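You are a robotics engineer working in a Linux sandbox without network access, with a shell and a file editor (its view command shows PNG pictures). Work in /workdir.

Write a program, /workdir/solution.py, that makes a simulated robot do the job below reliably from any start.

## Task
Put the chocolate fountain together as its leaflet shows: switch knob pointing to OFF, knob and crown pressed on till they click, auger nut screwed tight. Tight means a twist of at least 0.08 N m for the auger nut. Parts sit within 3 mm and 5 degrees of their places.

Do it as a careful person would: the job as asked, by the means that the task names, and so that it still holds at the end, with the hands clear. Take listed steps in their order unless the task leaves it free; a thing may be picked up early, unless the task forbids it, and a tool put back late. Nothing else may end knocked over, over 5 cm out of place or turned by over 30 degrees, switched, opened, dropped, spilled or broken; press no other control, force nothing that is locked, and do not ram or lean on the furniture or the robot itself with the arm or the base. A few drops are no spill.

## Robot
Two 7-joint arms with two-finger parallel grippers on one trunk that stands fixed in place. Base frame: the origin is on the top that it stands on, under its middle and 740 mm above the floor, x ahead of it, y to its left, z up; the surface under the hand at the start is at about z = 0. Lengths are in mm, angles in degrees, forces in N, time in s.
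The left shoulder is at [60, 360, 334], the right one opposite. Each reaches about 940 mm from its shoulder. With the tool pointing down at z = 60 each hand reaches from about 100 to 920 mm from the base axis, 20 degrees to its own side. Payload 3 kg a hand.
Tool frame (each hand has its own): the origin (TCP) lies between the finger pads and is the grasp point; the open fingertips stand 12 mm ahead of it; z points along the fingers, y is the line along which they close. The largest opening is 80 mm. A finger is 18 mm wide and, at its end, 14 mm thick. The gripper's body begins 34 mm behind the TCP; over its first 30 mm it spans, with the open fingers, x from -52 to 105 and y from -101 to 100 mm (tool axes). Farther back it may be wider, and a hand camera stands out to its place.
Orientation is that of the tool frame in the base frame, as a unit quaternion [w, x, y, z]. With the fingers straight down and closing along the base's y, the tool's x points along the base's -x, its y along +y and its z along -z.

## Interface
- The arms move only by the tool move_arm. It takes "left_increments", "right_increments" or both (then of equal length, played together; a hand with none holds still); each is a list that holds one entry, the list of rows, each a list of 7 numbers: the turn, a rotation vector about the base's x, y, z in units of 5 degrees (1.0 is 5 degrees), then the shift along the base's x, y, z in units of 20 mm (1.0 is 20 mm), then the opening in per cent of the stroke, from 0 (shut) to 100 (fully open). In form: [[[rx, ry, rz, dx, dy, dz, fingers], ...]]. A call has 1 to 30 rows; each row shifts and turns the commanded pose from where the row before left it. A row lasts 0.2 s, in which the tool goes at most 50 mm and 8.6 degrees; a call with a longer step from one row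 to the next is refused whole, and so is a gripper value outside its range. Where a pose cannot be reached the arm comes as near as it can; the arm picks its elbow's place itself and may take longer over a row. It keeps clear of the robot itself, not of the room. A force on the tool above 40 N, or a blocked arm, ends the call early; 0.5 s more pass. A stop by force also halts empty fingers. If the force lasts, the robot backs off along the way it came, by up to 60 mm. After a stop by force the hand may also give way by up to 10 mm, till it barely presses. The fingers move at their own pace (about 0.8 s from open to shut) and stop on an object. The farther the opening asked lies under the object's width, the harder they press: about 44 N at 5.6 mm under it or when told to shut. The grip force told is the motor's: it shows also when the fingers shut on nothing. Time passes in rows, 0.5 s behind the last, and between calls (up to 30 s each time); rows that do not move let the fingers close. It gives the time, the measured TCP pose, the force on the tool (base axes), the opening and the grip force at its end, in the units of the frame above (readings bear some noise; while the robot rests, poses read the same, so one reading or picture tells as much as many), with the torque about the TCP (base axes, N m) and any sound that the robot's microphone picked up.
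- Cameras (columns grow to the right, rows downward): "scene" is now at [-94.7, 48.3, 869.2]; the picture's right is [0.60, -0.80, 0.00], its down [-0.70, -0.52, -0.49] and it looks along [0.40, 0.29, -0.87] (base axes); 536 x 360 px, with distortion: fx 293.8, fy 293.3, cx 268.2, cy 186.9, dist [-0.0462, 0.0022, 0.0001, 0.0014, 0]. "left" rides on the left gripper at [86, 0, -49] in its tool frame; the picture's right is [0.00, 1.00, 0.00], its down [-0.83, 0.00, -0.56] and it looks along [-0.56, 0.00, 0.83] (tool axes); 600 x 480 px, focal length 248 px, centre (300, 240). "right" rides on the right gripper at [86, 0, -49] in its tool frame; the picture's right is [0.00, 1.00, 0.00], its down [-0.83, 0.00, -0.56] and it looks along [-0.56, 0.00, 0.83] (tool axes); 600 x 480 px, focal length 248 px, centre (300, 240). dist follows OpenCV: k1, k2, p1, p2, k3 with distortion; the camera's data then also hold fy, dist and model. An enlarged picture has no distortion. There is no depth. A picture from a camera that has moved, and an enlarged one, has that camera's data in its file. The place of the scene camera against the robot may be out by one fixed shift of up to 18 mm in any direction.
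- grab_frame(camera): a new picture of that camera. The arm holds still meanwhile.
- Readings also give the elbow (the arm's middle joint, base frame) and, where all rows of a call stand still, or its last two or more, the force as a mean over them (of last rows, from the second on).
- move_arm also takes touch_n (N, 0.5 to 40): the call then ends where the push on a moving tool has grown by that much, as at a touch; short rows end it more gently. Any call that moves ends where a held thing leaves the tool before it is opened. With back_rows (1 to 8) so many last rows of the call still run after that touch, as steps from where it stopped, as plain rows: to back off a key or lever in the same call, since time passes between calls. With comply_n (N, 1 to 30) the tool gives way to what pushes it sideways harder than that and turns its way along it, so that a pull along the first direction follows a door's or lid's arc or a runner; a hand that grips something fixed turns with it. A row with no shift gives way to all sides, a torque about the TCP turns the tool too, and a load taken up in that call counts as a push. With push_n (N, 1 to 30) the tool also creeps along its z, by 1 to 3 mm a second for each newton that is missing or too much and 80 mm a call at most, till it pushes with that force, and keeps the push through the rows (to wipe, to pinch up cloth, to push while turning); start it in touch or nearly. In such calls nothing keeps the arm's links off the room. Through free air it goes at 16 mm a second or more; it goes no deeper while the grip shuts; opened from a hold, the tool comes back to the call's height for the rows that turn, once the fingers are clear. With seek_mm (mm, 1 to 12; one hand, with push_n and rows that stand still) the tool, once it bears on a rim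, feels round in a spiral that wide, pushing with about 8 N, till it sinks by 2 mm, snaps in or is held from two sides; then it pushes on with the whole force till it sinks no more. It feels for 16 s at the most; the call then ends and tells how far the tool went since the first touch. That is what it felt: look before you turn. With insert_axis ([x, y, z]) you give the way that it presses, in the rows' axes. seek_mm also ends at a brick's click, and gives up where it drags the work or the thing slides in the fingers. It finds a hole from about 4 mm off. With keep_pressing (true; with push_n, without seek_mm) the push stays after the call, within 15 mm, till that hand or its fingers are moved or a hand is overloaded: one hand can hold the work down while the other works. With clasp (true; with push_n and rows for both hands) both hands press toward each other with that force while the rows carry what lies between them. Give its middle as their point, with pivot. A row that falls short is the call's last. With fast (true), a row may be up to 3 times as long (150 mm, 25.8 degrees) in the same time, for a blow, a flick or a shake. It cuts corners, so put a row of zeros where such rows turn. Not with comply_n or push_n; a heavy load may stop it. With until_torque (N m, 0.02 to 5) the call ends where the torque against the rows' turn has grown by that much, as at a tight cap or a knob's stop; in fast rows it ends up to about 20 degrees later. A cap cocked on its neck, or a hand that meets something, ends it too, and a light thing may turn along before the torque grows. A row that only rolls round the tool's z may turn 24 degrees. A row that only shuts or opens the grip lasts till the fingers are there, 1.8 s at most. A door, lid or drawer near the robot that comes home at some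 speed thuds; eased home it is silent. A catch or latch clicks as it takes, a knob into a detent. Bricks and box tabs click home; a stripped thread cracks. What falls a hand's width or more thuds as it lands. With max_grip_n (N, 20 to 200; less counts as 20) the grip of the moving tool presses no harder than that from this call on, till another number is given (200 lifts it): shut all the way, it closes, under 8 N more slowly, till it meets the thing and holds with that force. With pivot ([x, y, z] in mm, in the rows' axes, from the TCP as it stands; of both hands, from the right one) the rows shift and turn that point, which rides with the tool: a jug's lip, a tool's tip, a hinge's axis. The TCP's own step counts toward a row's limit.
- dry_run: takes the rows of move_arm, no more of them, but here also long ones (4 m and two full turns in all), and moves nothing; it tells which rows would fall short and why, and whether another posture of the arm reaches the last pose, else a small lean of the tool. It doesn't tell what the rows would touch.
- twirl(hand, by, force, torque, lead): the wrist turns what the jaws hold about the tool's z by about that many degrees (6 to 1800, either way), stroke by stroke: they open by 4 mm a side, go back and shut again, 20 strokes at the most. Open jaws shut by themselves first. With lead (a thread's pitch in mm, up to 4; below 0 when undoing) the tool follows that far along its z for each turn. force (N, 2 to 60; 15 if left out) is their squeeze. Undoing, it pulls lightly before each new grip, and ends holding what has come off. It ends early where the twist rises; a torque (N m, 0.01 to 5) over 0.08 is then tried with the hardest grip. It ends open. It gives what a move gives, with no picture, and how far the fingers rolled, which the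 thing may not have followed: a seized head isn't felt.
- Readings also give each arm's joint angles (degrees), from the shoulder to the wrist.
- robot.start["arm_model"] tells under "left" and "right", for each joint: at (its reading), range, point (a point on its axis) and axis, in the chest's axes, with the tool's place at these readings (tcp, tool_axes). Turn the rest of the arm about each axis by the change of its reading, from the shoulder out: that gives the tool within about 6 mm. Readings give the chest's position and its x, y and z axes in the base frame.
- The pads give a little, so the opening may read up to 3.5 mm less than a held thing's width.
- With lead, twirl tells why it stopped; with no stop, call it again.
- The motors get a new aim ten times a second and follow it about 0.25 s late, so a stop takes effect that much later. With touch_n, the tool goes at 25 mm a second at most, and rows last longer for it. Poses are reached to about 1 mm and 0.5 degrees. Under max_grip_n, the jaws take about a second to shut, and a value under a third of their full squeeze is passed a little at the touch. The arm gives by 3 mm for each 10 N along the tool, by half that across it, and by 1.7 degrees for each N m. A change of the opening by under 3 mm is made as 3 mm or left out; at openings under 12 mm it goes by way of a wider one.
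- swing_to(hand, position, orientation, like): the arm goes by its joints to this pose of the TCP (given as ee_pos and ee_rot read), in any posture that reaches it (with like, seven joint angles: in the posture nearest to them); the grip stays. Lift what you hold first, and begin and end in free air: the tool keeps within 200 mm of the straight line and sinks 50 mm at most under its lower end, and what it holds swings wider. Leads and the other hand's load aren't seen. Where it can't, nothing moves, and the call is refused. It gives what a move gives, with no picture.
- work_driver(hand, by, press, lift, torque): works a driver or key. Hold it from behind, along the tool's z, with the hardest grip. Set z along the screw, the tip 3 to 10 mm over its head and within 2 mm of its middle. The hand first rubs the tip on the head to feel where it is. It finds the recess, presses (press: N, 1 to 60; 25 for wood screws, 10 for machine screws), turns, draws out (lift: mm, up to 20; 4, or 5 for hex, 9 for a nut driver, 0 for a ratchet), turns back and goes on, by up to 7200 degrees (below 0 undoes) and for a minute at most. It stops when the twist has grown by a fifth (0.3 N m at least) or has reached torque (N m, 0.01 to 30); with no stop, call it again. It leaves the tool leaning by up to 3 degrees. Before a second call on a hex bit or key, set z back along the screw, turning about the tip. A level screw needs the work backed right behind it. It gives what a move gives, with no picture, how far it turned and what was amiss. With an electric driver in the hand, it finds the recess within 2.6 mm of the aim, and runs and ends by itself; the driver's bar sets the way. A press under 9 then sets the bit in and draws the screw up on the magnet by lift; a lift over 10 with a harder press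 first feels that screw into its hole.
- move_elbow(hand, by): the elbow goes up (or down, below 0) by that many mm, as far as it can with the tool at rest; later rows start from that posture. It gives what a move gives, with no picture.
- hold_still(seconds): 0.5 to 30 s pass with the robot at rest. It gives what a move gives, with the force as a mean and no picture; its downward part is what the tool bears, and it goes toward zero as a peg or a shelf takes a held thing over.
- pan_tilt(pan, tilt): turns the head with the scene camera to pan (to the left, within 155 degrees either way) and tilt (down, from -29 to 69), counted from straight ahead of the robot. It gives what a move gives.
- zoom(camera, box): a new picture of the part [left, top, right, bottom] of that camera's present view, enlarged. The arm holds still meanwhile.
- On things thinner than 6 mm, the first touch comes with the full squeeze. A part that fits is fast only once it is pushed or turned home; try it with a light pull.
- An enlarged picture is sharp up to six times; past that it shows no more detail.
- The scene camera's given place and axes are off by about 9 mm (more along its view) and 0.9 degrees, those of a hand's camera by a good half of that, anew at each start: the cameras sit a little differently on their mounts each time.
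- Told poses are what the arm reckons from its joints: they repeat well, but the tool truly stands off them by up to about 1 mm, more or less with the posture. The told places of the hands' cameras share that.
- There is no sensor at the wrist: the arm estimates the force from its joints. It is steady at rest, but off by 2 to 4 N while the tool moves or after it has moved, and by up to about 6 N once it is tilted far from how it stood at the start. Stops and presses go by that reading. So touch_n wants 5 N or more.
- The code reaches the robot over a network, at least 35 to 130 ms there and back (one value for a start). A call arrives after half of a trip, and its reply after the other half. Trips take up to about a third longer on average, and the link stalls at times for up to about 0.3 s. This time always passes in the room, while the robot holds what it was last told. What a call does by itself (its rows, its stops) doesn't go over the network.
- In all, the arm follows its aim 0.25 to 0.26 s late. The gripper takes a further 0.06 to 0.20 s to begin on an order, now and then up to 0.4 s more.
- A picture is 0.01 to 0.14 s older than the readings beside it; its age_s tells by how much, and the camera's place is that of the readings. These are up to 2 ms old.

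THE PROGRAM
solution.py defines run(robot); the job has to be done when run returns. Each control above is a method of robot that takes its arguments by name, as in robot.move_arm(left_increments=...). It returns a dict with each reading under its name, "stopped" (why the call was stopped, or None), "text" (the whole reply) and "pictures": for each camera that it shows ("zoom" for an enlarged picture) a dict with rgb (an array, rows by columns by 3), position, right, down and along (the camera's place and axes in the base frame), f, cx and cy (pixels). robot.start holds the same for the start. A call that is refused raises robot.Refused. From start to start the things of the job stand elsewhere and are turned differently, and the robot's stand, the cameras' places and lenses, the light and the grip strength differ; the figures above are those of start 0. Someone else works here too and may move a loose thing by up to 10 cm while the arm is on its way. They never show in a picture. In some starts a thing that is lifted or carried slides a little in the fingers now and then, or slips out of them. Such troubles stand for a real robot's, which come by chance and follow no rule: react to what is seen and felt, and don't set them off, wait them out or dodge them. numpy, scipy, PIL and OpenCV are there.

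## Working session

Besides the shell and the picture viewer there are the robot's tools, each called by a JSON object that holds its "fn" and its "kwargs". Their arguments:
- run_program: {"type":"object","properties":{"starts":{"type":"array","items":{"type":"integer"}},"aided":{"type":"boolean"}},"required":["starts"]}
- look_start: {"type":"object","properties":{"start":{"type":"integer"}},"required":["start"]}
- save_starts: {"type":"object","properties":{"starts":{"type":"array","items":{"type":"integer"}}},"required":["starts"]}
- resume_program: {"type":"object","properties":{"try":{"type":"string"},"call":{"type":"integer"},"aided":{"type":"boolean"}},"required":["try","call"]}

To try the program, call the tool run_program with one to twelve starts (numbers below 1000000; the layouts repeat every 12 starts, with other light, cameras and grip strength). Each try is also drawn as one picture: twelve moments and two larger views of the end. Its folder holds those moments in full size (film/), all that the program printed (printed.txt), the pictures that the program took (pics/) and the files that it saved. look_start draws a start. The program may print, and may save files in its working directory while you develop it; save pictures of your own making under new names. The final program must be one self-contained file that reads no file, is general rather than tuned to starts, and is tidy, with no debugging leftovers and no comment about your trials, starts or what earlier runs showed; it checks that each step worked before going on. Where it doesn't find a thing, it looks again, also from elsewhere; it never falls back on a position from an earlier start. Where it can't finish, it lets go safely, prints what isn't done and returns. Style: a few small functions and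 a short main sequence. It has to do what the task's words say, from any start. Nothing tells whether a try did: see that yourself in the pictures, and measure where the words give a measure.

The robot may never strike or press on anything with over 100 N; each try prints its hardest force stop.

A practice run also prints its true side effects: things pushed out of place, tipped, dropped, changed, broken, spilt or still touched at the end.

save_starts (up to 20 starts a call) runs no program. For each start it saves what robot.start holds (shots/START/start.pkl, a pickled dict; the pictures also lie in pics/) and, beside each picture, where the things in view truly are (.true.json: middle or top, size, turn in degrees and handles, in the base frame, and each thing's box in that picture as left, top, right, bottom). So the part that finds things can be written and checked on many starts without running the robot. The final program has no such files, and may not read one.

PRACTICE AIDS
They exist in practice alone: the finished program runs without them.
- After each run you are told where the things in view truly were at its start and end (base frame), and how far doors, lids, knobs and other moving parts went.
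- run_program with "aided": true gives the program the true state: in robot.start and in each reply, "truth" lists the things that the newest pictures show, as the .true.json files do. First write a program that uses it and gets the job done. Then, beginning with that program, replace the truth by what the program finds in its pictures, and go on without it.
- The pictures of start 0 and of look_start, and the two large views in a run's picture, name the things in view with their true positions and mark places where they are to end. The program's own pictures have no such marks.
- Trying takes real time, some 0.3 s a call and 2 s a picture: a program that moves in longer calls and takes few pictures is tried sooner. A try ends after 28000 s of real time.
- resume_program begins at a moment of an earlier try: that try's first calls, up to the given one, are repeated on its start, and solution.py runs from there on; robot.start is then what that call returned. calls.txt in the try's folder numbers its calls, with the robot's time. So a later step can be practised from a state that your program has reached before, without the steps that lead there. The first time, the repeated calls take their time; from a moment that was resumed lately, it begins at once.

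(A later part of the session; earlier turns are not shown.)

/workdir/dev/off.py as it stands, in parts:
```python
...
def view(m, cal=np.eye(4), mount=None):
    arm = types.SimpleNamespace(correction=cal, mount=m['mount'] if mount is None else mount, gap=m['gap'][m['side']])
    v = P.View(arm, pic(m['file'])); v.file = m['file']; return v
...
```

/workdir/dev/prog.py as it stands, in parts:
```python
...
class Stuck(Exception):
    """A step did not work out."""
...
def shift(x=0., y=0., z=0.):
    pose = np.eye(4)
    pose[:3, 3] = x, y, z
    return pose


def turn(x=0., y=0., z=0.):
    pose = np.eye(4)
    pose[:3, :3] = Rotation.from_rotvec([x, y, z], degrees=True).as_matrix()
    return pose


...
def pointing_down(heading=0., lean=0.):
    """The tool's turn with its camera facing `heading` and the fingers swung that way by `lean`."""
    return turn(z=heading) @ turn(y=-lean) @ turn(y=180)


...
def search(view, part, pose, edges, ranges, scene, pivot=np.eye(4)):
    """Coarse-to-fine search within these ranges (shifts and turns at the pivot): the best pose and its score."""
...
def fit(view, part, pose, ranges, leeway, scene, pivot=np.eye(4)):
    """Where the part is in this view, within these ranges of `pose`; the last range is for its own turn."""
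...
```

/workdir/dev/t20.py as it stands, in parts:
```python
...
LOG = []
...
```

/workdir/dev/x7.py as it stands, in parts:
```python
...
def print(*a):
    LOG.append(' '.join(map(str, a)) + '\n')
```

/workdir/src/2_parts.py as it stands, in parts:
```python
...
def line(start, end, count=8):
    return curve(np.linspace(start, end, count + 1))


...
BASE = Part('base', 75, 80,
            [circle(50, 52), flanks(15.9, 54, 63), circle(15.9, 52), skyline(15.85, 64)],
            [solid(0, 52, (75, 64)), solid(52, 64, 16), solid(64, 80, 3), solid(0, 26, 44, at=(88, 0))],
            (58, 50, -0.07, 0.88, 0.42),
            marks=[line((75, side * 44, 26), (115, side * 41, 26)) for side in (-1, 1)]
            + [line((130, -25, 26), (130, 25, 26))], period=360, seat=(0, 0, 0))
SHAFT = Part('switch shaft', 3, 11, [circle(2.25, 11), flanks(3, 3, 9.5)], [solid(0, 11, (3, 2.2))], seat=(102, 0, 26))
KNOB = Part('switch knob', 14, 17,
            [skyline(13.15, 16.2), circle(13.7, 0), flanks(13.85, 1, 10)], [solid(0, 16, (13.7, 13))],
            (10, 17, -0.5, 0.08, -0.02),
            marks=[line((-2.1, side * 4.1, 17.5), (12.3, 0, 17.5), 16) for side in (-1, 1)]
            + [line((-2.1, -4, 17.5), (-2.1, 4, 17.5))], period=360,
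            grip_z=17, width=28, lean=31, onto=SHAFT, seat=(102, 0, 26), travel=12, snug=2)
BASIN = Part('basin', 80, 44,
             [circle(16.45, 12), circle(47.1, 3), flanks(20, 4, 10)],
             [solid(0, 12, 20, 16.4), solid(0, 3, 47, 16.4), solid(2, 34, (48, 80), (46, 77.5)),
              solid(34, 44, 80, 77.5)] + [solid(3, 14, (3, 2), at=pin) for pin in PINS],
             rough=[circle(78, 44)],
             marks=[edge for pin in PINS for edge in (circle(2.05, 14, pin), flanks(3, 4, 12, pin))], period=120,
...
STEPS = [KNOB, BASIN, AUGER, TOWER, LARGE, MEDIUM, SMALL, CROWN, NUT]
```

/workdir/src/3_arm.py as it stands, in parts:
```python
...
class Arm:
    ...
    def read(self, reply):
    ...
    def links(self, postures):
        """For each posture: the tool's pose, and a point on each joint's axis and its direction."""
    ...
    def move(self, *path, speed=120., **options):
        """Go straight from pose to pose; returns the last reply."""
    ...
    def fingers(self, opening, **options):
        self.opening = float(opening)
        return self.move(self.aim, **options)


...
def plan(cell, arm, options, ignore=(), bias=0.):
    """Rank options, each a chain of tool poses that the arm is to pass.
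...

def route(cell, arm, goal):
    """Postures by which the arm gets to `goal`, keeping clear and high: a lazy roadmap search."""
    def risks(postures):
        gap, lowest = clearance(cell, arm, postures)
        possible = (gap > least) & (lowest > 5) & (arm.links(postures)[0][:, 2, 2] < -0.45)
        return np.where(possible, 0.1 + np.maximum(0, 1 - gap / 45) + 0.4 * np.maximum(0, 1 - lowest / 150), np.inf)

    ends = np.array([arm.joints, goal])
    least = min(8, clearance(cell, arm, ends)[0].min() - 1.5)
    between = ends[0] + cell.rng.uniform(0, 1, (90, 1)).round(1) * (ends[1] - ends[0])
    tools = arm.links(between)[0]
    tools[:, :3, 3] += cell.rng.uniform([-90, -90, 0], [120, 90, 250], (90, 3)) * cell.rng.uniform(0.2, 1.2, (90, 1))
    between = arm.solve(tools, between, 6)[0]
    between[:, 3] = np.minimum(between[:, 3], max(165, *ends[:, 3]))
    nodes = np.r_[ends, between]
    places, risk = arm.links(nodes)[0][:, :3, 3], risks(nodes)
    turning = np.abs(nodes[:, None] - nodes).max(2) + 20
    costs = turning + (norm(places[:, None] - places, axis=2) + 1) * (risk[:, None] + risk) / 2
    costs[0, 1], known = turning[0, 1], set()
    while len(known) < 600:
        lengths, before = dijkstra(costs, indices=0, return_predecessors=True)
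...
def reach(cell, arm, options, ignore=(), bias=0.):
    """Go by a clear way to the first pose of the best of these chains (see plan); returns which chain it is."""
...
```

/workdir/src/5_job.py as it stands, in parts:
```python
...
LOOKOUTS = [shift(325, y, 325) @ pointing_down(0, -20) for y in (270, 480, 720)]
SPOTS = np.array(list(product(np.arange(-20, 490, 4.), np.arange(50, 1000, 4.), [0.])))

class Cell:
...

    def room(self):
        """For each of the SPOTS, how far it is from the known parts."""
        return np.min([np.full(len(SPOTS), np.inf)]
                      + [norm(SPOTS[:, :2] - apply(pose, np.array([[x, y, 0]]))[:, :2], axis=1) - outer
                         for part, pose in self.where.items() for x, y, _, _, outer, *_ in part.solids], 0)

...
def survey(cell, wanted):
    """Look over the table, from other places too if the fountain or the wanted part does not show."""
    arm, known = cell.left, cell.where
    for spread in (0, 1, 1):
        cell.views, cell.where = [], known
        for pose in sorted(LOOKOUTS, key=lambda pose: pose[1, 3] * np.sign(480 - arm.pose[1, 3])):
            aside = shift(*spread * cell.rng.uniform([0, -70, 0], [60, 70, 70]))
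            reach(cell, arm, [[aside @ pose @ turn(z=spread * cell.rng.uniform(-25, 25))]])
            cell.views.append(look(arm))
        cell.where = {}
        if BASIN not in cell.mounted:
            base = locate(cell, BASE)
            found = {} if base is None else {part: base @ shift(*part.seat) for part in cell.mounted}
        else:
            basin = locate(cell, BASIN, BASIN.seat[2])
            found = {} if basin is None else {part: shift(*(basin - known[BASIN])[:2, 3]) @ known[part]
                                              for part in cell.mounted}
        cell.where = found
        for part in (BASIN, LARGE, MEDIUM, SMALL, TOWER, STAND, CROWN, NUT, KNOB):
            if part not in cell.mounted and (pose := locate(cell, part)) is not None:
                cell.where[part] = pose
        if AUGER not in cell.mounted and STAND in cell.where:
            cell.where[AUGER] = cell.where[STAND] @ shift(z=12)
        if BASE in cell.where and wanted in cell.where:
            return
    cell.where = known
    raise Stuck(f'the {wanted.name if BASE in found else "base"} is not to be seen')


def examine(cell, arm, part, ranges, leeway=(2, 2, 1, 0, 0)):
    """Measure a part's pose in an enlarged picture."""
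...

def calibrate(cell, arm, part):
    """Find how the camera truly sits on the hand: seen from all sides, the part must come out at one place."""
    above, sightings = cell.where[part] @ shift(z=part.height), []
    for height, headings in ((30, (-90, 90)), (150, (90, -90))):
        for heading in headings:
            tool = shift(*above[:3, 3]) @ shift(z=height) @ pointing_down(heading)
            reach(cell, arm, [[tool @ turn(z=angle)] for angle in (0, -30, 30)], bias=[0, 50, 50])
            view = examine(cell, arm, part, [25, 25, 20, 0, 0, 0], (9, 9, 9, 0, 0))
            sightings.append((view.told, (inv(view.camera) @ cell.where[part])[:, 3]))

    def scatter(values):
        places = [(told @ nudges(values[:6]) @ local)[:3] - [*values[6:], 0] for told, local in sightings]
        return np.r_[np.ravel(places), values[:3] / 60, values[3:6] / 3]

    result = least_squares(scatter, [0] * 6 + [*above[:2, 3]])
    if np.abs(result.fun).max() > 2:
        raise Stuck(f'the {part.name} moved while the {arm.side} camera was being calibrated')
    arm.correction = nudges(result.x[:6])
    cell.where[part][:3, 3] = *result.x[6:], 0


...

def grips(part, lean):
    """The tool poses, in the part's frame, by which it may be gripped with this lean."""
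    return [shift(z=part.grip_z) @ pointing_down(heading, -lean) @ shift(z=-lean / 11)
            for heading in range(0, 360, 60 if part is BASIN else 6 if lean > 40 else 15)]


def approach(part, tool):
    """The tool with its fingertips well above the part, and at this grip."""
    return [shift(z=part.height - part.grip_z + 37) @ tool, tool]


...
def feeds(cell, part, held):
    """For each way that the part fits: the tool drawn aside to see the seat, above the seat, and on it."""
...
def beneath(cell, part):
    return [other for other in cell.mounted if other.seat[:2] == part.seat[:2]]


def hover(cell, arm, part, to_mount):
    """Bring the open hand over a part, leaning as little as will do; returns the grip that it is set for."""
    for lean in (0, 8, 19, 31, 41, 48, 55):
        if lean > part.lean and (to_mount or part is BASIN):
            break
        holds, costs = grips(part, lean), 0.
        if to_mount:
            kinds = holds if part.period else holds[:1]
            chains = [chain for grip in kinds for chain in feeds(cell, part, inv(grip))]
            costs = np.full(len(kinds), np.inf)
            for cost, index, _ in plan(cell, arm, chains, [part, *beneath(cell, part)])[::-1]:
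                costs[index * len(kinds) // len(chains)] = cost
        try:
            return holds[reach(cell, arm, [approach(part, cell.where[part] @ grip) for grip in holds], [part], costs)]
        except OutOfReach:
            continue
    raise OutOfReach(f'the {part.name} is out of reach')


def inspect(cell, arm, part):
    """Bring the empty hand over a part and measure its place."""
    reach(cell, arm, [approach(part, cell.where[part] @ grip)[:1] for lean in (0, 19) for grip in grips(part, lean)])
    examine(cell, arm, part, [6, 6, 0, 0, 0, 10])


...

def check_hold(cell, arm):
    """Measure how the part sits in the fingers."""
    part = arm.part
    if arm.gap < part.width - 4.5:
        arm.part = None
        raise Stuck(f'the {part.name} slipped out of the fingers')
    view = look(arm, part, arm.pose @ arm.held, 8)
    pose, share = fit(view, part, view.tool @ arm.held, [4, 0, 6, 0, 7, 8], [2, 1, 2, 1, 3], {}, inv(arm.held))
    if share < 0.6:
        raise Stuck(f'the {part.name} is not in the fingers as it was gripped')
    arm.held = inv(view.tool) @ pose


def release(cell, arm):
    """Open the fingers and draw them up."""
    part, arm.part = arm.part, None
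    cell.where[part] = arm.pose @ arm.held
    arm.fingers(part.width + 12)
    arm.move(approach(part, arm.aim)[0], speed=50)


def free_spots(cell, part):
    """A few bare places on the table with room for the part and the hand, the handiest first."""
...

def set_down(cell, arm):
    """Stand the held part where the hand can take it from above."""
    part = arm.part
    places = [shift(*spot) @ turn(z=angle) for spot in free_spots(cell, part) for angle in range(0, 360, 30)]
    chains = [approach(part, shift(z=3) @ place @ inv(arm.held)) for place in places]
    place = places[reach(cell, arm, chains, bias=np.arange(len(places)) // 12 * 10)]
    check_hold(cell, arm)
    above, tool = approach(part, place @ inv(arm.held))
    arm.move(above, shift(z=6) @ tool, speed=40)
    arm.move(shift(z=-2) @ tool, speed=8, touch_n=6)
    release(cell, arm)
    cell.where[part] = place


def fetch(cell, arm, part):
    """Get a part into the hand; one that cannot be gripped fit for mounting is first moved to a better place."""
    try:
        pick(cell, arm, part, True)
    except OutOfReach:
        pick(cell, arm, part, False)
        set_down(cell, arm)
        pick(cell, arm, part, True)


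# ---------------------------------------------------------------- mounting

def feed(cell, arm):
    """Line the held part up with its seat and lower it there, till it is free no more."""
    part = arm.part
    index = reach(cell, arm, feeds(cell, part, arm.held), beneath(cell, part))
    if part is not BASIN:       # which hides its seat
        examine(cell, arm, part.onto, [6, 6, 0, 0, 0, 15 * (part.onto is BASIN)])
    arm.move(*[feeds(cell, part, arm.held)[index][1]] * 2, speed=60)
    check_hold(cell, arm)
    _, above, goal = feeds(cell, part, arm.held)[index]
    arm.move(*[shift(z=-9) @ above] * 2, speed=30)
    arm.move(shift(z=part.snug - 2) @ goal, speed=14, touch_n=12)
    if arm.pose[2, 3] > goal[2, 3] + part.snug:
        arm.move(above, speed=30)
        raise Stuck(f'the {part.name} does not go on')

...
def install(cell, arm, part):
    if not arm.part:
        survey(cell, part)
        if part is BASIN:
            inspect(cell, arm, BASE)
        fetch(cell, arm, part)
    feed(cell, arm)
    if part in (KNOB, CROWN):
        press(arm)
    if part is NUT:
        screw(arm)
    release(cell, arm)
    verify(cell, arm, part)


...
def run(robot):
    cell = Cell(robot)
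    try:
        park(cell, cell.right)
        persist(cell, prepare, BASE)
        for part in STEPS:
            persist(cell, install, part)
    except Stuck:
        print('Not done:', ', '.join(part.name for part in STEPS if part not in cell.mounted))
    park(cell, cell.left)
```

```bash
cd /workdir && python3 - <<'E'
p='src/3_arm.py'; s=open(p).read()
s=s.replace('''def route(cell, arm, goal):
    """Postures by which the arm gets to `goal`, keeping clear and high: a lazy roadmap search."""''','''def least_costs(cell, arm, groups, ignore=()):
    """For each of these equally large groups of chains, the cost of its best chain."""
    costs = np.full(len(groups), np.inf)
    for cost, index, _ in plan(cell, arm, [chain for group in groups for chain in group], ignore)[::-1]:
        costs[index // len(groups[0])] = cost
    return costs


def route(cell, arm, goal):
    """Postures that lead to `goal` well clear of things, an empty hand high and a load low: a lazy roadmap search."""''')
s=s.replace("""        return np.where(possible, 0.1 + np.maximum(0, 1 - gap / 45) + 0.4 * np.maximum(0, 1 - lowest / 150), np.inf)""",
"""        height = np.abs(lowest - 35) / 150 if arm.part else 0.4 * np.maximum(0, 1 - lowest / 150)
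        return np.where(possible, 0.1 + np.maximum(0, 1 - gap / 45) + height, np.inf)""")
s=s.replace("""    between = ends[0] + cell.rng.uniform(0, 1, (90, 1)).round(1) * (ends[1] - ends[0])
    tools = arm.links(between)[0]
    tools[:, :3, 3] += cell.rng.uniform([-90, -90, 0], [120, 90, 250], (90, 3)) * cell.rng.uniform(0.2, 1.2, (90, 1))
""","""    between = ends[0] + cell.rng.uniform(0, 1, (130, 1)).round(1) * (ends[1] - ends[0])
    tools = arm.links(between)[0]
    tools[:, :3, 3] += cell.rng.uniform([-90, -90, 0], [120, 90, 250], (130, 3)) * cell.rng.uniform(0.2, 1.2, (130, 1))
    tools[:45, 2, 3] = arm.links(ends)[0][:, 2, 3].min()
""")
open(p,'w').write(s)

p='src/2_parts.py'; s=open(p).read()
s=s.replace("""[line((130, -25, 26), (130, 25, 26))], period=360, seat=(0, 0, 0))""","""[line((130, -25, 26), (130, 25, 26))], period=360, grip_z=67, width=32, seat=(0, 0, 0))""")
open(p,'w').write(s)

p='src/5_job.py'; s=open(p).read()
s=s.replace("""            tool = shift(*above[:3, 3]) @ shift(z=height) @ pointing_down(heading)
            reach(cell, arm, [[tool @ turn(z=angle)] for angle in (0, -30, 30)], bias=[0, 50, 50])
""","""            ways = list(product((0, 12, 24, 36), (0, -30, 30)))
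            reach(cell, arm, [[shift(*above[:3, 3] + [0, 0, height]) @ turn(y=lean) @ pointing_down(heading + angle)]
                              for lean, angle in ways], bias=np.abs(ways) @ [3, 2])
""")
i=s.index("def grips(part, lean):"); j=s.index("def approach(")
s=s[:i]+s[j:]
i=s.index("def hover("); j=s.index("def check_hold(")
s=s[:i]+'''def grips(cell, arm, part, to_mount=False):
    """The tool poses, in the part's frame, by which it may be gripped, and what each costs."""
    holds, costs = [], []
    for lean in (0, 8, 19, 31, 41, 48, 55):
        if lean <= part.lean or not (to_mount or part is BASIN):
            ring = [shift(z=part.grip_z) @ pointing_down(heading, -lean) @ shift(z=-lean / 11)
                    for heading in range(0, 360, 60 if part is BASIN else 6 if lean > 40 else 15)]
            cost = np.full(len(ring), 1.5 * lean)
            if to_mount:
                groups = [feeds(cell, part, inv(grip)) for grip in (ring if part.period else ring[:1])]
                cost += 2 * least_costs(cell, arm, groups, [part, *beneath(cell, part)])
            holds, costs = holds + ring, [*costs, *cost]
    return np.array(holds)[np.isfinite(costs)], np.array(costs)[np.isfinite(costs)]


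def hover(cell, arm, part, holds, costs):
    """Bring the open hand over a part and look closely; returns the grip that the hand is set for."""
    arm.fingers(part.width + 12)
    for turned in (180, 15) if part.period else (0,):
        grip = holds[reach(cell, arm, [approach(part, cell.where[part] @ grip) for grip in holds], [part], costs)]
        examine(cell, arm, part, [10, 10, 0, 0, 0, turned])
    return grip


def grasp(arm, part, above, tool):
    arm.move(above)
    if arm.move(tool, speed=25, touch_n=7)['stopped']:
        raise Stuck(f'the fingers met something beside the {part.name}')
    arm.fingers(0)
    if abs(arm.gap - part.width + 1) > 3.5:
        raise Stuck(f'the fingers did not close on the {part.name}')


def pick(cell, arm, part, holds, costs):
    """Grip a standing part in the best of these ways and lift it."""
    grip = hover(cell, arm, part, holds, costs)
    above, tool = approach(part, cell.where[part] @ grip)
    grasp(arm, part, above, tool)
    arm.part, arm.held = part, inv(grip)
    del cell.where[part]
    arm.move(above, above, speed=40)
    check_hold(cell, arm)


'''+s[j:]
s=s.replace("""    pose, share = fit(view, part, view.tool @ arm.held, [4, 0, 6, 0, 7, 8], [2, 1, 2, 1, 3], {}, inv(arm.held))""",
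"""    pose, share = fit(view, part, view.tool @ arm.held, *SLIDE, {}, inv(arm.held))""")
s=s.replace("""SPOTS = np.array(""","""SLIDE = [5, 0, 7, 0, 12, 8], [2, 1, 2, 1, 3]        # how far a part may slide in the fingers: range and leeway
SPOTS = np.array(""")
i=s.index("def set_down("); j=s.index("# ---------------------------------------------------------------- mounting")
s=s[:i]+'''def set_down(cell, arm):
    """Stand the held part where the hand can take it again for mounting."""
    part = arm.part
    places = [shift(*spot) @ turn(z=angle) for spot in free_spots(cell, part) for angle in range(0, 360, 30)]
    costs = np.arange(len(places)) // 12 * 10.
    if part is KNOB:
        holds = grips(cell, arm, part, True)[0]
        costs += np.minimum(200, least_costs(cell, arm, [[[place @ grip] for grip in holds] for place in places]))
    chains = [approach(part, shift(z=3) @ place @ inv(arm.held)) for place in places]
    place = places[reach(cell, arm, chains, bias=costs)]
    check_hold(cell, arm)
    above, tool = approach(part, place @ inv(arm.held))
    arm.move(above, shift(z=6) @ tool, speed=40)
    arm.move(shift(z=-2) @ tool, speed=8, touch_n=6)
    release(cell, arm)
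    cell.where[part] = place


def fetch(cell, arm, part):
    """Get a part into the hand; one that cannot be gripped fit for mounting is first moved to a better place."""
    ways = grips(cell, arm, part, True)
    try:
        pick(cell, arm, part, *ways)
    except OutOfReach:
        pick(cell, arm, part, *grips(cell, arm, part))
        set_down(cell, arm)
        pick(cell, arm, part, *ways)


def make_room(cell, arm):
    """Slide the base outward if it stands too near the arm for an upright hand."""
    start = cell.where[BASE][:3, 3]
    reach_out = norm(SPOTS[:, :2] - arm.points[0, :2], axis=1)
    if reach_out[norm(SPOTS - start, axis=1).argmin()] > 315:
        return
    room = cell.room([BASE, SHAFT])
    goal = SPOTS[np.argmin(norm(SPOTS - start, axis=1) + 5 * np.maximum(0, 335 - reach_out) + 3 * np.maximum(0, 95 - room))]
    holds, costs = grips(cell, arm, BASE)
    tools = cell.where[BASE] @ holds
    costs += least_costs(cell, arm, [[[shift(*goal - start) @ tool]] for tool in tools], [BASE])
    grip = hover(cell, arm, BASE, holds, costs)
    grasp(arm, BASE, *approach(BASE, cell.where[BASE] @ grip))
    arm.part, arm.held = BASE, inv(grip)
    arm.move(shift(*goal - start) @ arm.aim, speed=25)
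    release(cell, arm)


'''+s[j:]
s=s.replace('''    def room(self):
        """For each of the SPOTS, how far it is from the known parts."""''','''    def room(self, ignore=()):
        """For each of the SPOTS, how far it is from the known parts."""''')
s=s.replace("""                         for part, pose in self.where.items() for x, y, _, _, outer, *_ in part.solids], 0)""",
"""                         for part, pose in self.where.items() if part not in ignore
                         for x, y, _, _, outer, *_ in part.solids], 0)""")
s=s.replace("""            inspect(cell, arm, BASE)
""","""            hover(cell, arm, BASE, *grips(cell, arm, BASE))
""")
s=s.replace("""    calibrate(cell, arm, part)

""","""    calibrate(cell, arm, part)
    make_room(cell, arm)

""")
s=s.replace("""            found = {} if basin is None else {part: shift(*(basin - known[BASIN])[:2, 3]) @ known[part]
                                              for part in cell.mounted}
""","""            moved = np.zeros(2) if basin is None else (basin - known[BASIN])[:2, 3]
            found = {part: shift(*moved * (norm(moved) > 15)) @ known[part] for part in cell.mounted}
""")
open(p,'w').write(s)
E
dev/build.sh; cd dev; python3 - <<'E'
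s=open('t20.py').read()
s=s.replace("    for part in STEPS:\n        t0","    arm.next_gap = 31; make_room(c, arm); c.where[SHAFT] = c.where[BASE] @ shift(*SHAFT.seat); print('   base', c.where[BASE][:3, 3], LOG)\n    for part in STEPS:\n        t0")
open('t20.py','w').write(s)
E
export OMP_NUM_THREADS=1 OPENBLAS_NUM_THREADS=1; python3 t20.py 8 1 > /tmp/a.txt & python3 t20.py 6 3 > /tmp/b.txt; wait; cat /tmp/a.txt /tmp/b.txt
```

```text
986 solution.py
8 base r 304.0
   base [372. 482.   0.] ['0/143', '20/148', '19/160', '19/160']
6 base r 343.0
   base [381.4 479.1   0. ] ['0/143', '20/151']Traceback (most recent call last):
  File "/workdir/dev/prog.py", line 865, in fetch
    pick(cell, arm, part, *ways)
    ~~~~^^^^^^^^^^^^^^^^^^^^^^^^
  File "/workdir/dev/prog.py", line 800, in pick
    grip = hover(cell, arm, part, holds, costs)
  File "/workdir/dev/prog.py", line 784, in hover
    grip = holds[reach(cell, arm, [approach(part, cell.where[part] @ grip) for grip in holds], [part], costs)]
                 ~~~~~^^^^^^^^^^^^^^^^^^^^^^^^^^^^^^^^^^^^^^^^^^^^^^^^^^^^^^^^^^^^^^^^^^^^^^^^^^^^^^^^^^^^^^^
  File "/workdir/dev/t20.py", line 30, in reach
    i = _reach(cell, arm, options, *a, **k); LOG.append(f'{180 - tilt_of(arm.pose):.0f}/{arm.joints[3]:.0f}'); return i
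  File "/workdir/dev/prog.py", line 439, in reach
    raise OutOfReach(f'the {arm.side} arm cannot reach the place')
prog.OutOfReach: the left arm cannot reach the place

During handling of the above exception, another exception occurred:

Traceback (most recent call last):
  File "/workdir/dev/t20.py", line 44, in <module>
    fetch(c, arm, part); feed(c, arm); release(c, arm)
    ~~~~~^^^^^^^^^^^^^^
  File "/workdir/dev/prog.py", line 868, in fetch
    set_down(cell, arm)
    ~~~~~~~~^^^^^^^^^^^
  File "/workdir/dev/prog.py", line 850, in set_down
    costs += np.minimum(200, least_costs(cell, arm, [[[place @ grip] for grip in holds] for place in places]))
                             ~~~~~~~~~~~^^^^^^^^^^^^^^^^^^^^^^^^^^^^^^^^^^^^^^^^^^^^^^^^^^^^^^^^^^^^^^^^^^^^^
  File "/workdir/dev/prog.py", line 385, in least_costs
    for cost, index, _ in plan(cell, arm, [chain for group in groups for chain in group], ignore)[::-1]:
                          ~~~~^^^^^^^^^^^^^^^^^^^^^^^^^^^^^^^^^^^^^^^^^^^^^^^^^^^^^^^^^^^^^^^^^^^
  File "/workdir/dev/prog.py", line 368, in plan
    postures = arm.guess(options[:, -1])
                         ~~~~~~~^^^^^^^
IndexError: too many indices for array: array is 1-dimensional, but 2 were indexed
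Traceback (most recent call last):
  File "/workdir/dev/prog.py", line 865, in fetch
    pick(cell, arm, part, *ways)
    ~~~~^^^^^^^^^^^^^^^^^^^^^^^^
  File "/workdir/dev/prog.py", line 800, in pick
    grip = hover(cell, arm, part, holds, costs)
  File "/workdir/dev/prog.py", line 784, in hover
    grip = holds[reach(cell, arm, [approach(part, cell.where[part] @ grip) for grip in holds], [part], costs)]
                 ~~~~~^^^^^^^^^^^^^^^^^^^^^^^^^^^^^^^^^^^^^^^^^^^^^^^^^^^^^^^^^^^^^^^^^^^^^^^^^^^^^^^^^^^^^^^
  File "/workdir/dev/t20.py", line 30, in reach
    i = _reach(cell, arm, options, *a, **k); LOG.append(f'{180 - tilt_of(arm.pose):.0f}/{arm.joints[3]:.0f}'); return i
  File "/workdir/dev/prog.py", line 439, in reach
    raise OutOfReach(f'the {arm.side} arm cannot reach the place')
prog.OutOfReach: the left arm cannot reach the place

During handling of the above exception, another exception occurred:

Traceback (most recent call last):
  File "/workdir/dev/t20.py", line 44, in <module>
    fetch(c, arm, part); feed(c, arm); release(c, arm)
    ~~~~~^^^^^^^^^^^^^^
  File "/workdir/dev/prog.py", line 868, in fetch
    set_down(cell, arm)
    ~~~~~~~~^^^^^^^^^^^
  File "/workdir/dev/prog.py", line 850, in set_down
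    costs += np.minimum(200, least_costs(cell, arm, [[[place @ grip] for grip in holds] for place in places]))
                             ~~~~~~~~~~~^^^^^^^^^^^^^^^^^^^^^^^^^^^^^^^^^^^^^^^^^^^^^^^^^^^^^^^^^^^^^^^^^^^^^
  File "/workdir/dev/prog.py", line 385, in least_costs
    for cost, index, _ in plan(cell, arm, [chain for group in groups for chain in group], ignore)[::-1]:
                          ~~~~^^^^^^^^^^^^^^^^^^^^^^^^^^^^^^^^^^^^^^^^^^^^^^^^^^^^^^^^^^^^^^^^^^^
  File "/workdir/dev/prog.py", line 368, in plan
    postures = arm.guess(options[:, -1])
                         ~~~~~~~^^^^^^^
IndexError: too many indices for array: array is 1-dimensional, but 2 were indexed
```

```bash
cd /workdir; wc -l src/*.py dev/*.py; cat src/1_geometry.py src/2_parts.py
```

```text
    72 src/1_geometry.py
   133 src/2_parts.py
   234 src/3_arm.py
   184 src/4_vision.py
   363 src/5_job.py
   115 dev/base.py
    54 dev/bench.py
   173 dev/dbg.py
    60 dev/dims.py
    38 dev/dims2.py
     9 dev/e1.py
     9 dev/e2.py
    32 dev/e3.py
    24 dev/e4.py
    38 dev/e5.py
    28 dev/e6.py
    13 dev/g1.py
    24 dev/g2.py
    98 dev/geo.py
    51 dev/kin.py
    57 dev/mock.py
    16 dev/mont.py
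    55 dev/off.py
   986 dev/prog.py
     7 dev/refit.py
    13 dev/show.py
     7 dev/t1.py
    17 dev/t10.py
     6 dev/t11.py
    25 dev/t12.py
    11 dev/t13.py
    11 dev/t14.py
     7 dev/t15.py
    18 dev/t2.py
    49 dev/t20.py
    11 dev/t21.py
    13 dev/t22.py
    11 dev/t23.py
    16 dev/t24.py
    16 dev/t25.py
    24 dev/t26.py
    14 dev/t3.py
    16 dev/t4.py
    28 dev/t5.py
    11 dev/t6.py
    23 dev/t7.py
    19 dev/t8.py
    16 dev/t9.py
    24 dev/x1.py
    14 dev/x2.py
    25 dev/x3.py
    41 dev/x4.py
    44 dev/x5.py
    36 dev/x6.py
    24 dev/x7.py
    31 dev/x8.py
    31 dev/x9.py
  3525 total
"""Assemble the chocolate fountain in the order of its leaflet.

Every part is found with the hand cameras by fitting its outline to pictures, gripped from above,
measured again in the hand, fed onto its seat with a force limit, and checked there by eye.
The left arm builds; a part that it cannot grip upright is first set down where it can.
Lengths are in mm and angles in degrees; poses are 4 x 4 matrices in the base frame.
"""
from dataclasses import dataclass
from itertools import product

import cv2
import numpy as np
from numpy.linalg import inv, norm
from scipy.optimize import least_squares
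from scipy.sparse.csgraph import dijkstra
from scipy.spatial.transform import Rotation


class Stuck(Exception):
    """A step did not work out."""


class OutOfReach(Stuck):
    """The arm cannot get there in any of the ways offered."""


# ---------------------------------------------------------------- poses

def shift(x=0., y=0., z=0.):
    pose = np.eye(4)
    pose[:3, 3] = x, y, z
    return pose


def turn(x=0., y=0., z=0.):
    pose = np.eye(4)
    pose[:3, :3] = Rotation.from_rotvec([x, y, z], degrees=True).as_matrix()
    return pose


def nudges(steps):
    """Poses for rows of (shift x, y, z, turn x, y, z)."""
    steps = np.asarray(steps, float)
    poses = np.zeros(steps.shape[:-1] + (4, 4)) + np.eye(4)
    poses[..., :3, :3] = Rotation.from_rotvec(steps[..., 3:], degrees=True).as_matrix()
    poses[..., :3, 3] = steps[..., :3]
    return poses


def apply(poses, points):
    return points @ np.swapaxes(poses[..., :3, :3], -1, -2) + poses[..., None, :3, 3]


def difference(start, end):
    """The shift and the rotation vector, in base axes, that lead from one pose to another."""
    spin = Rotation.from_matrix(end[..., :3, :3] @ np.swapaxes(start[..., :3, :3], -1, -2))
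    return end[..., :3, 3] - start[..., :3, 3], spin.as_rotvec(degrees=True)


def yaw_of(pose):
    return np.degrees(np.arctan2(pose[1, 0], pose[0, 0]))


def tilt_of(pose):
    return np.degrees(np.arccos(np.clip(pose[2, 2], -1, 1)))


def pointing_down(heading=0., lean=0.):
    """The tool's turn with its camera facing `heading` and the fingers swung that way by `lean`."""
    return turn(z=heading) @ turn(y=-lean) @ turn(y=180)


# ---------------------------------------------------------------- the parts
# A part's frame has its origin in the middle of its underside, with z up.

def polar(radius, angle):
    return radius * np.cos(np.radians(angle)), radius * np.sin(np.radians(angle))


def curve(points):
    """An edge along these points. An edge is a function of the eye's place: points and tangents."""
    points = np.array(points, float)
    tangents = np.diff(points, axis=0)
    return lambda eye: ((points[1:] + points[:-1]) / 2, tangents / norm(tangents, axis=1, keepdims=True))


def line(start, end, count=8):
    return curve(np.linspace(start, end, count + 1))


def circle(radius, z, at=(0, 0)):
    count = int(12 + 1.5 * radius)
    x, y = polar(radius / np.cos(np.pi / count), np.linspace(0, 360, count + 1))
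    return curve(np.c_[x + at[0], y + at[1], np.full_like(x, z)])


def skyline(radius, z):
    """The far half of a circle: the outline of a rounded top."""
    def edge(eye):
        points, tangents = circle(radius, z)(eye)
        far = points[:, :2] @ eye[:2] < 0
        return points[far], tangents[far]
    return edge


def flanks(radius, low, high, at=(0, 0)):
    """The two outlines of an upright cylinder."""
    def edge(eye):
        away = eye[:2] - at
        half = np.arccos(min(1., radius / norm(away)))
        angles = np.degrees(np.arctan2(away[1], away[0]) + np.array([-half, half]))
        heights = np.linspace(low, high, int(3 + (high - low) / 2.5) if half > 0.9 else 0)
        points = np.array([[*np.add(at, polar(radius, a)), z] for a in angles for z in heights]).reshape(-1, 3)
        return points, np.tile([0., 0., 1.], (len(points), 1))
    return edge


def solid(low, high, outer, inner=0., at=(0, 0)):
    """An upright tube; a pair of radii (at the foot, at the top) makes it conical."""
    return [*at, low, high, *np.broadcast_to(outer, 2), *np.broadcast_to(inner, 2)]


@dataclass(eq=False)
class Part:
    name: str
    radius: float
    height: float
    edges: list             # what is fitted to pictures
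    solids: list            # what hides edges and is in the hand's way
    skin: tuple = ()        # radius and height of a ring on it, and its tint there against the table's
    rough: list = ()        # further edges that show from afar
    marks: list = ()        # edges that tell how it is turned
    period: float = 0       # it fits again after this turn; 0 if it fits at any turn
    grip_z: float = 0       # height of the TCP when it is gripped
    width: float = 0        # its width there
    lean: float = 19        # how far the hand may lean when it mounts it
    onto: 'Part' = None     # what it is fed onto
    seat: tuple = ()        # its place in the base's frame
    travel: float = 0       # how far above its seat it is still free
    snug: float = 0         # how much of that way it has to be pressed or screwed


def tier(name, bore, skirt, height, seat_z):
    collar = bore + 3.3
    return Part(name, skirt, height,
                [circle(bore, height), skyline(bore + 2.9, height - 0.1), skyline(bore, height - 13.35),
                 circle(skirt, 0), flanks(collar, height - 8, height - 1.5)],
                [solid(height - 13.3, height - 0.3, collar, bore),
                 solid(0, height - 10, (skirt, collar), (skirt - 3, bore + 1))],
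                (0.77 * skirt, 7, -0.45, 0.39, 0.26), grip_z=height + 3.5, width=2 * collar,
                onto=TOWER, seat=(0, 0, seat_z), travel=201 - seat_z)


PINS = [polar(36, angle) for angle in (60, 180, 300)]
FLIGHT = np.array([(*polar(12.1, 30 * k), 16.7 + 1.45 * k) for k in range(61)])     # the corners of the auger's screw

BASE = Part('base', 75, 80,
            [circle(50, 52), flanks(15.9, 54, 63), circle(15.9, 52), skyline(15.85, 64)],
            [solid(0, 52, (75, 64)), solid(52, 64, 16), solid(64, 80, 3), solid(0, 26, 44, at=(88, 0))],
            (58, 50, -0.07, 0.88, 0.42),
            marks=[line((75, side * 44, 26), (115, side * 41, 26)) for side in (-1, 1)]
            + [line((130, -25, 26), (130, 25, 26))], period=360, grip_z=67, width=32, seat=(0, 0, 0))
SHAFT = Part('switch shaft', 3, 11, [circle(2.25, 11), flanks(3, 3, 9.5)], [solid(0, 11, (3, 2.2))], seat=(102, 0, 26))
KNOB = Part('switch knob', 14, 17,
            [skyline(13.15, 16.2), circle(13.7, 0), flanks(13.85, 1, 10)], [solid(0, 16, (13.7, 13))],
            (10, 17, -0.5, 0.08, -0.02),
            marks=[line((-2.1, side * 4.1, 17.5), (12.3, 0, 17.5), 16) for side in (-1, 1)]
            + [line((-2.1, -4, 17.5), (-2.1, 4, 17.5))], period=360,
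            grip_z=17, width=28, lean=31, onto=SHAFT, seat=(102, 0, 26), travel=12, snug=2)
BASIN = Part('basin', 80, 44,
             [circle(16.45, 12), circle(47.1, 3), flanks(20, 4, 10)],
             [solid(0, 12, 20, 16.4), solid(0, 3, 47, 16.4), solid(2, 34, (48, 80), (46, 77.5)),
              solid(34, 44, 80, 77.5)] + [solid(3, 14, (3, 2), at=pin) for pin in PINS],
             rough=[circle(78, 44)],
             marks=[edge for pin in PINS for edge in (circle(2.05, 14, pin), flanks(3, 4, 12, pin))], period=120,
             grip_z=16.5, width=40, lean=8, onto=BASE, seat=(0, 0, 52), travel=29)
STAND = Part('drying stand', 28, 24, [circle(27, 12), circle(28, 0)], [solid(0, 12, 28), solid(12, 24, 3)],
             (22, 12, 0.19, 0.29, 0.42))
AUGER = Part('auger', 12, 134,
             [flanks(5, 107, 124), circle(4.3, 125), circle(2, 134), flanks(3, 126, 132), flanks(9.5, 1, 13),
              circle(9.5, 0)],
             [solid(0, 16, 9.5), solid(18, 86, 10.5), solid(16, 124.5, 5), solid(125, 134, (3, 2))],
             marks=[curve(FLIGHT), curve(FLIGHT[:49] - [0, 0, 1.5]), line(FLIGHT[60], (5.5, 0, 104), 16)]
             + [line(FLIGHT[k], FLIGHT[k + 1], 8) for k in range(48, 60)], period=90,
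             grip_z=121, width=10, onto=BASIN, seat=(0, 0, 66), travel=15)
TOWER = Part('tower', 42.5, 130,
             [circle(13.35, 130), skyline(15.5, 129.8), flanks(16, 104, 128), flanks(19.5, 80, 100), flanks(23, 56, 76),
              flanks(26.5, 24, 52)],
             [solid(102, 130, 16, 13.5), solid(78, 102, 19.5, 13.5), solid(54, 78, 23, 13.5),
              solid(20, 54, 26.5, 13.5)] + [solid(0, 12, 6.5, 3.4, pin) for pin in PINS],
             rough=[circle(16, 130), circle(19, 102), circle(22.5, 78), circle(26, 54)],
             marks=[edge for pin in PINS for edge in (circle(3.35, 12, pin), circle(6.4, 11.7, pin))], period=120,
             grip_z=118, width=32, onto=BASIN, seat=(0, 0, 55), travel=146)
LARGE = tier('large tier', 23.45, 60, 26, 95)
MEDIUM = tier('medium tier', 19.95, 49, 25, 122)
SMALL = tier('small tier', 16.45, 38, 24, 147)
CROWN = Part('crown', 20.5, 18,
             [circle(17.45, 18), circle(5.9, 13.5), flanks(20.5, 13, 17), skyline(20.4, 17.8), circle(19.5, 0.3)],
             [solid(0, 17.8, (19.5, 20.3), 17.5), solid(8, 11, 18, 13.5), solid(8, 13.5, 8.7, 5.9)],
             (19, 18, -0.35, 0.25, 0.13), grip_z=17, width=41, onto=TOWER, seat=(0, 0, 176), travel=25, snug=2)
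NUT = Part('auger nut', 12, 23,
           [skyline(11.25, 22.6), flanks(11.85, 14, 21), circle(11.8, 12.5), flanks(8, 1, 8), circle(8, 0)],
           [solid(0, 12, 8), solid(12.5, 22.4, (11.8, 11))],
           (6, 23, 0.67, 0.12, 0.08), grip_z=24, width=24, lean=0, onto=AUGER, seat=(0, 0, 191), travel=10, snug=6)
STEPS = [KNOB, BASIN, AUGER, TOWER, LARGE, MEDIUM, SMALL, CROWN, NUT]
```

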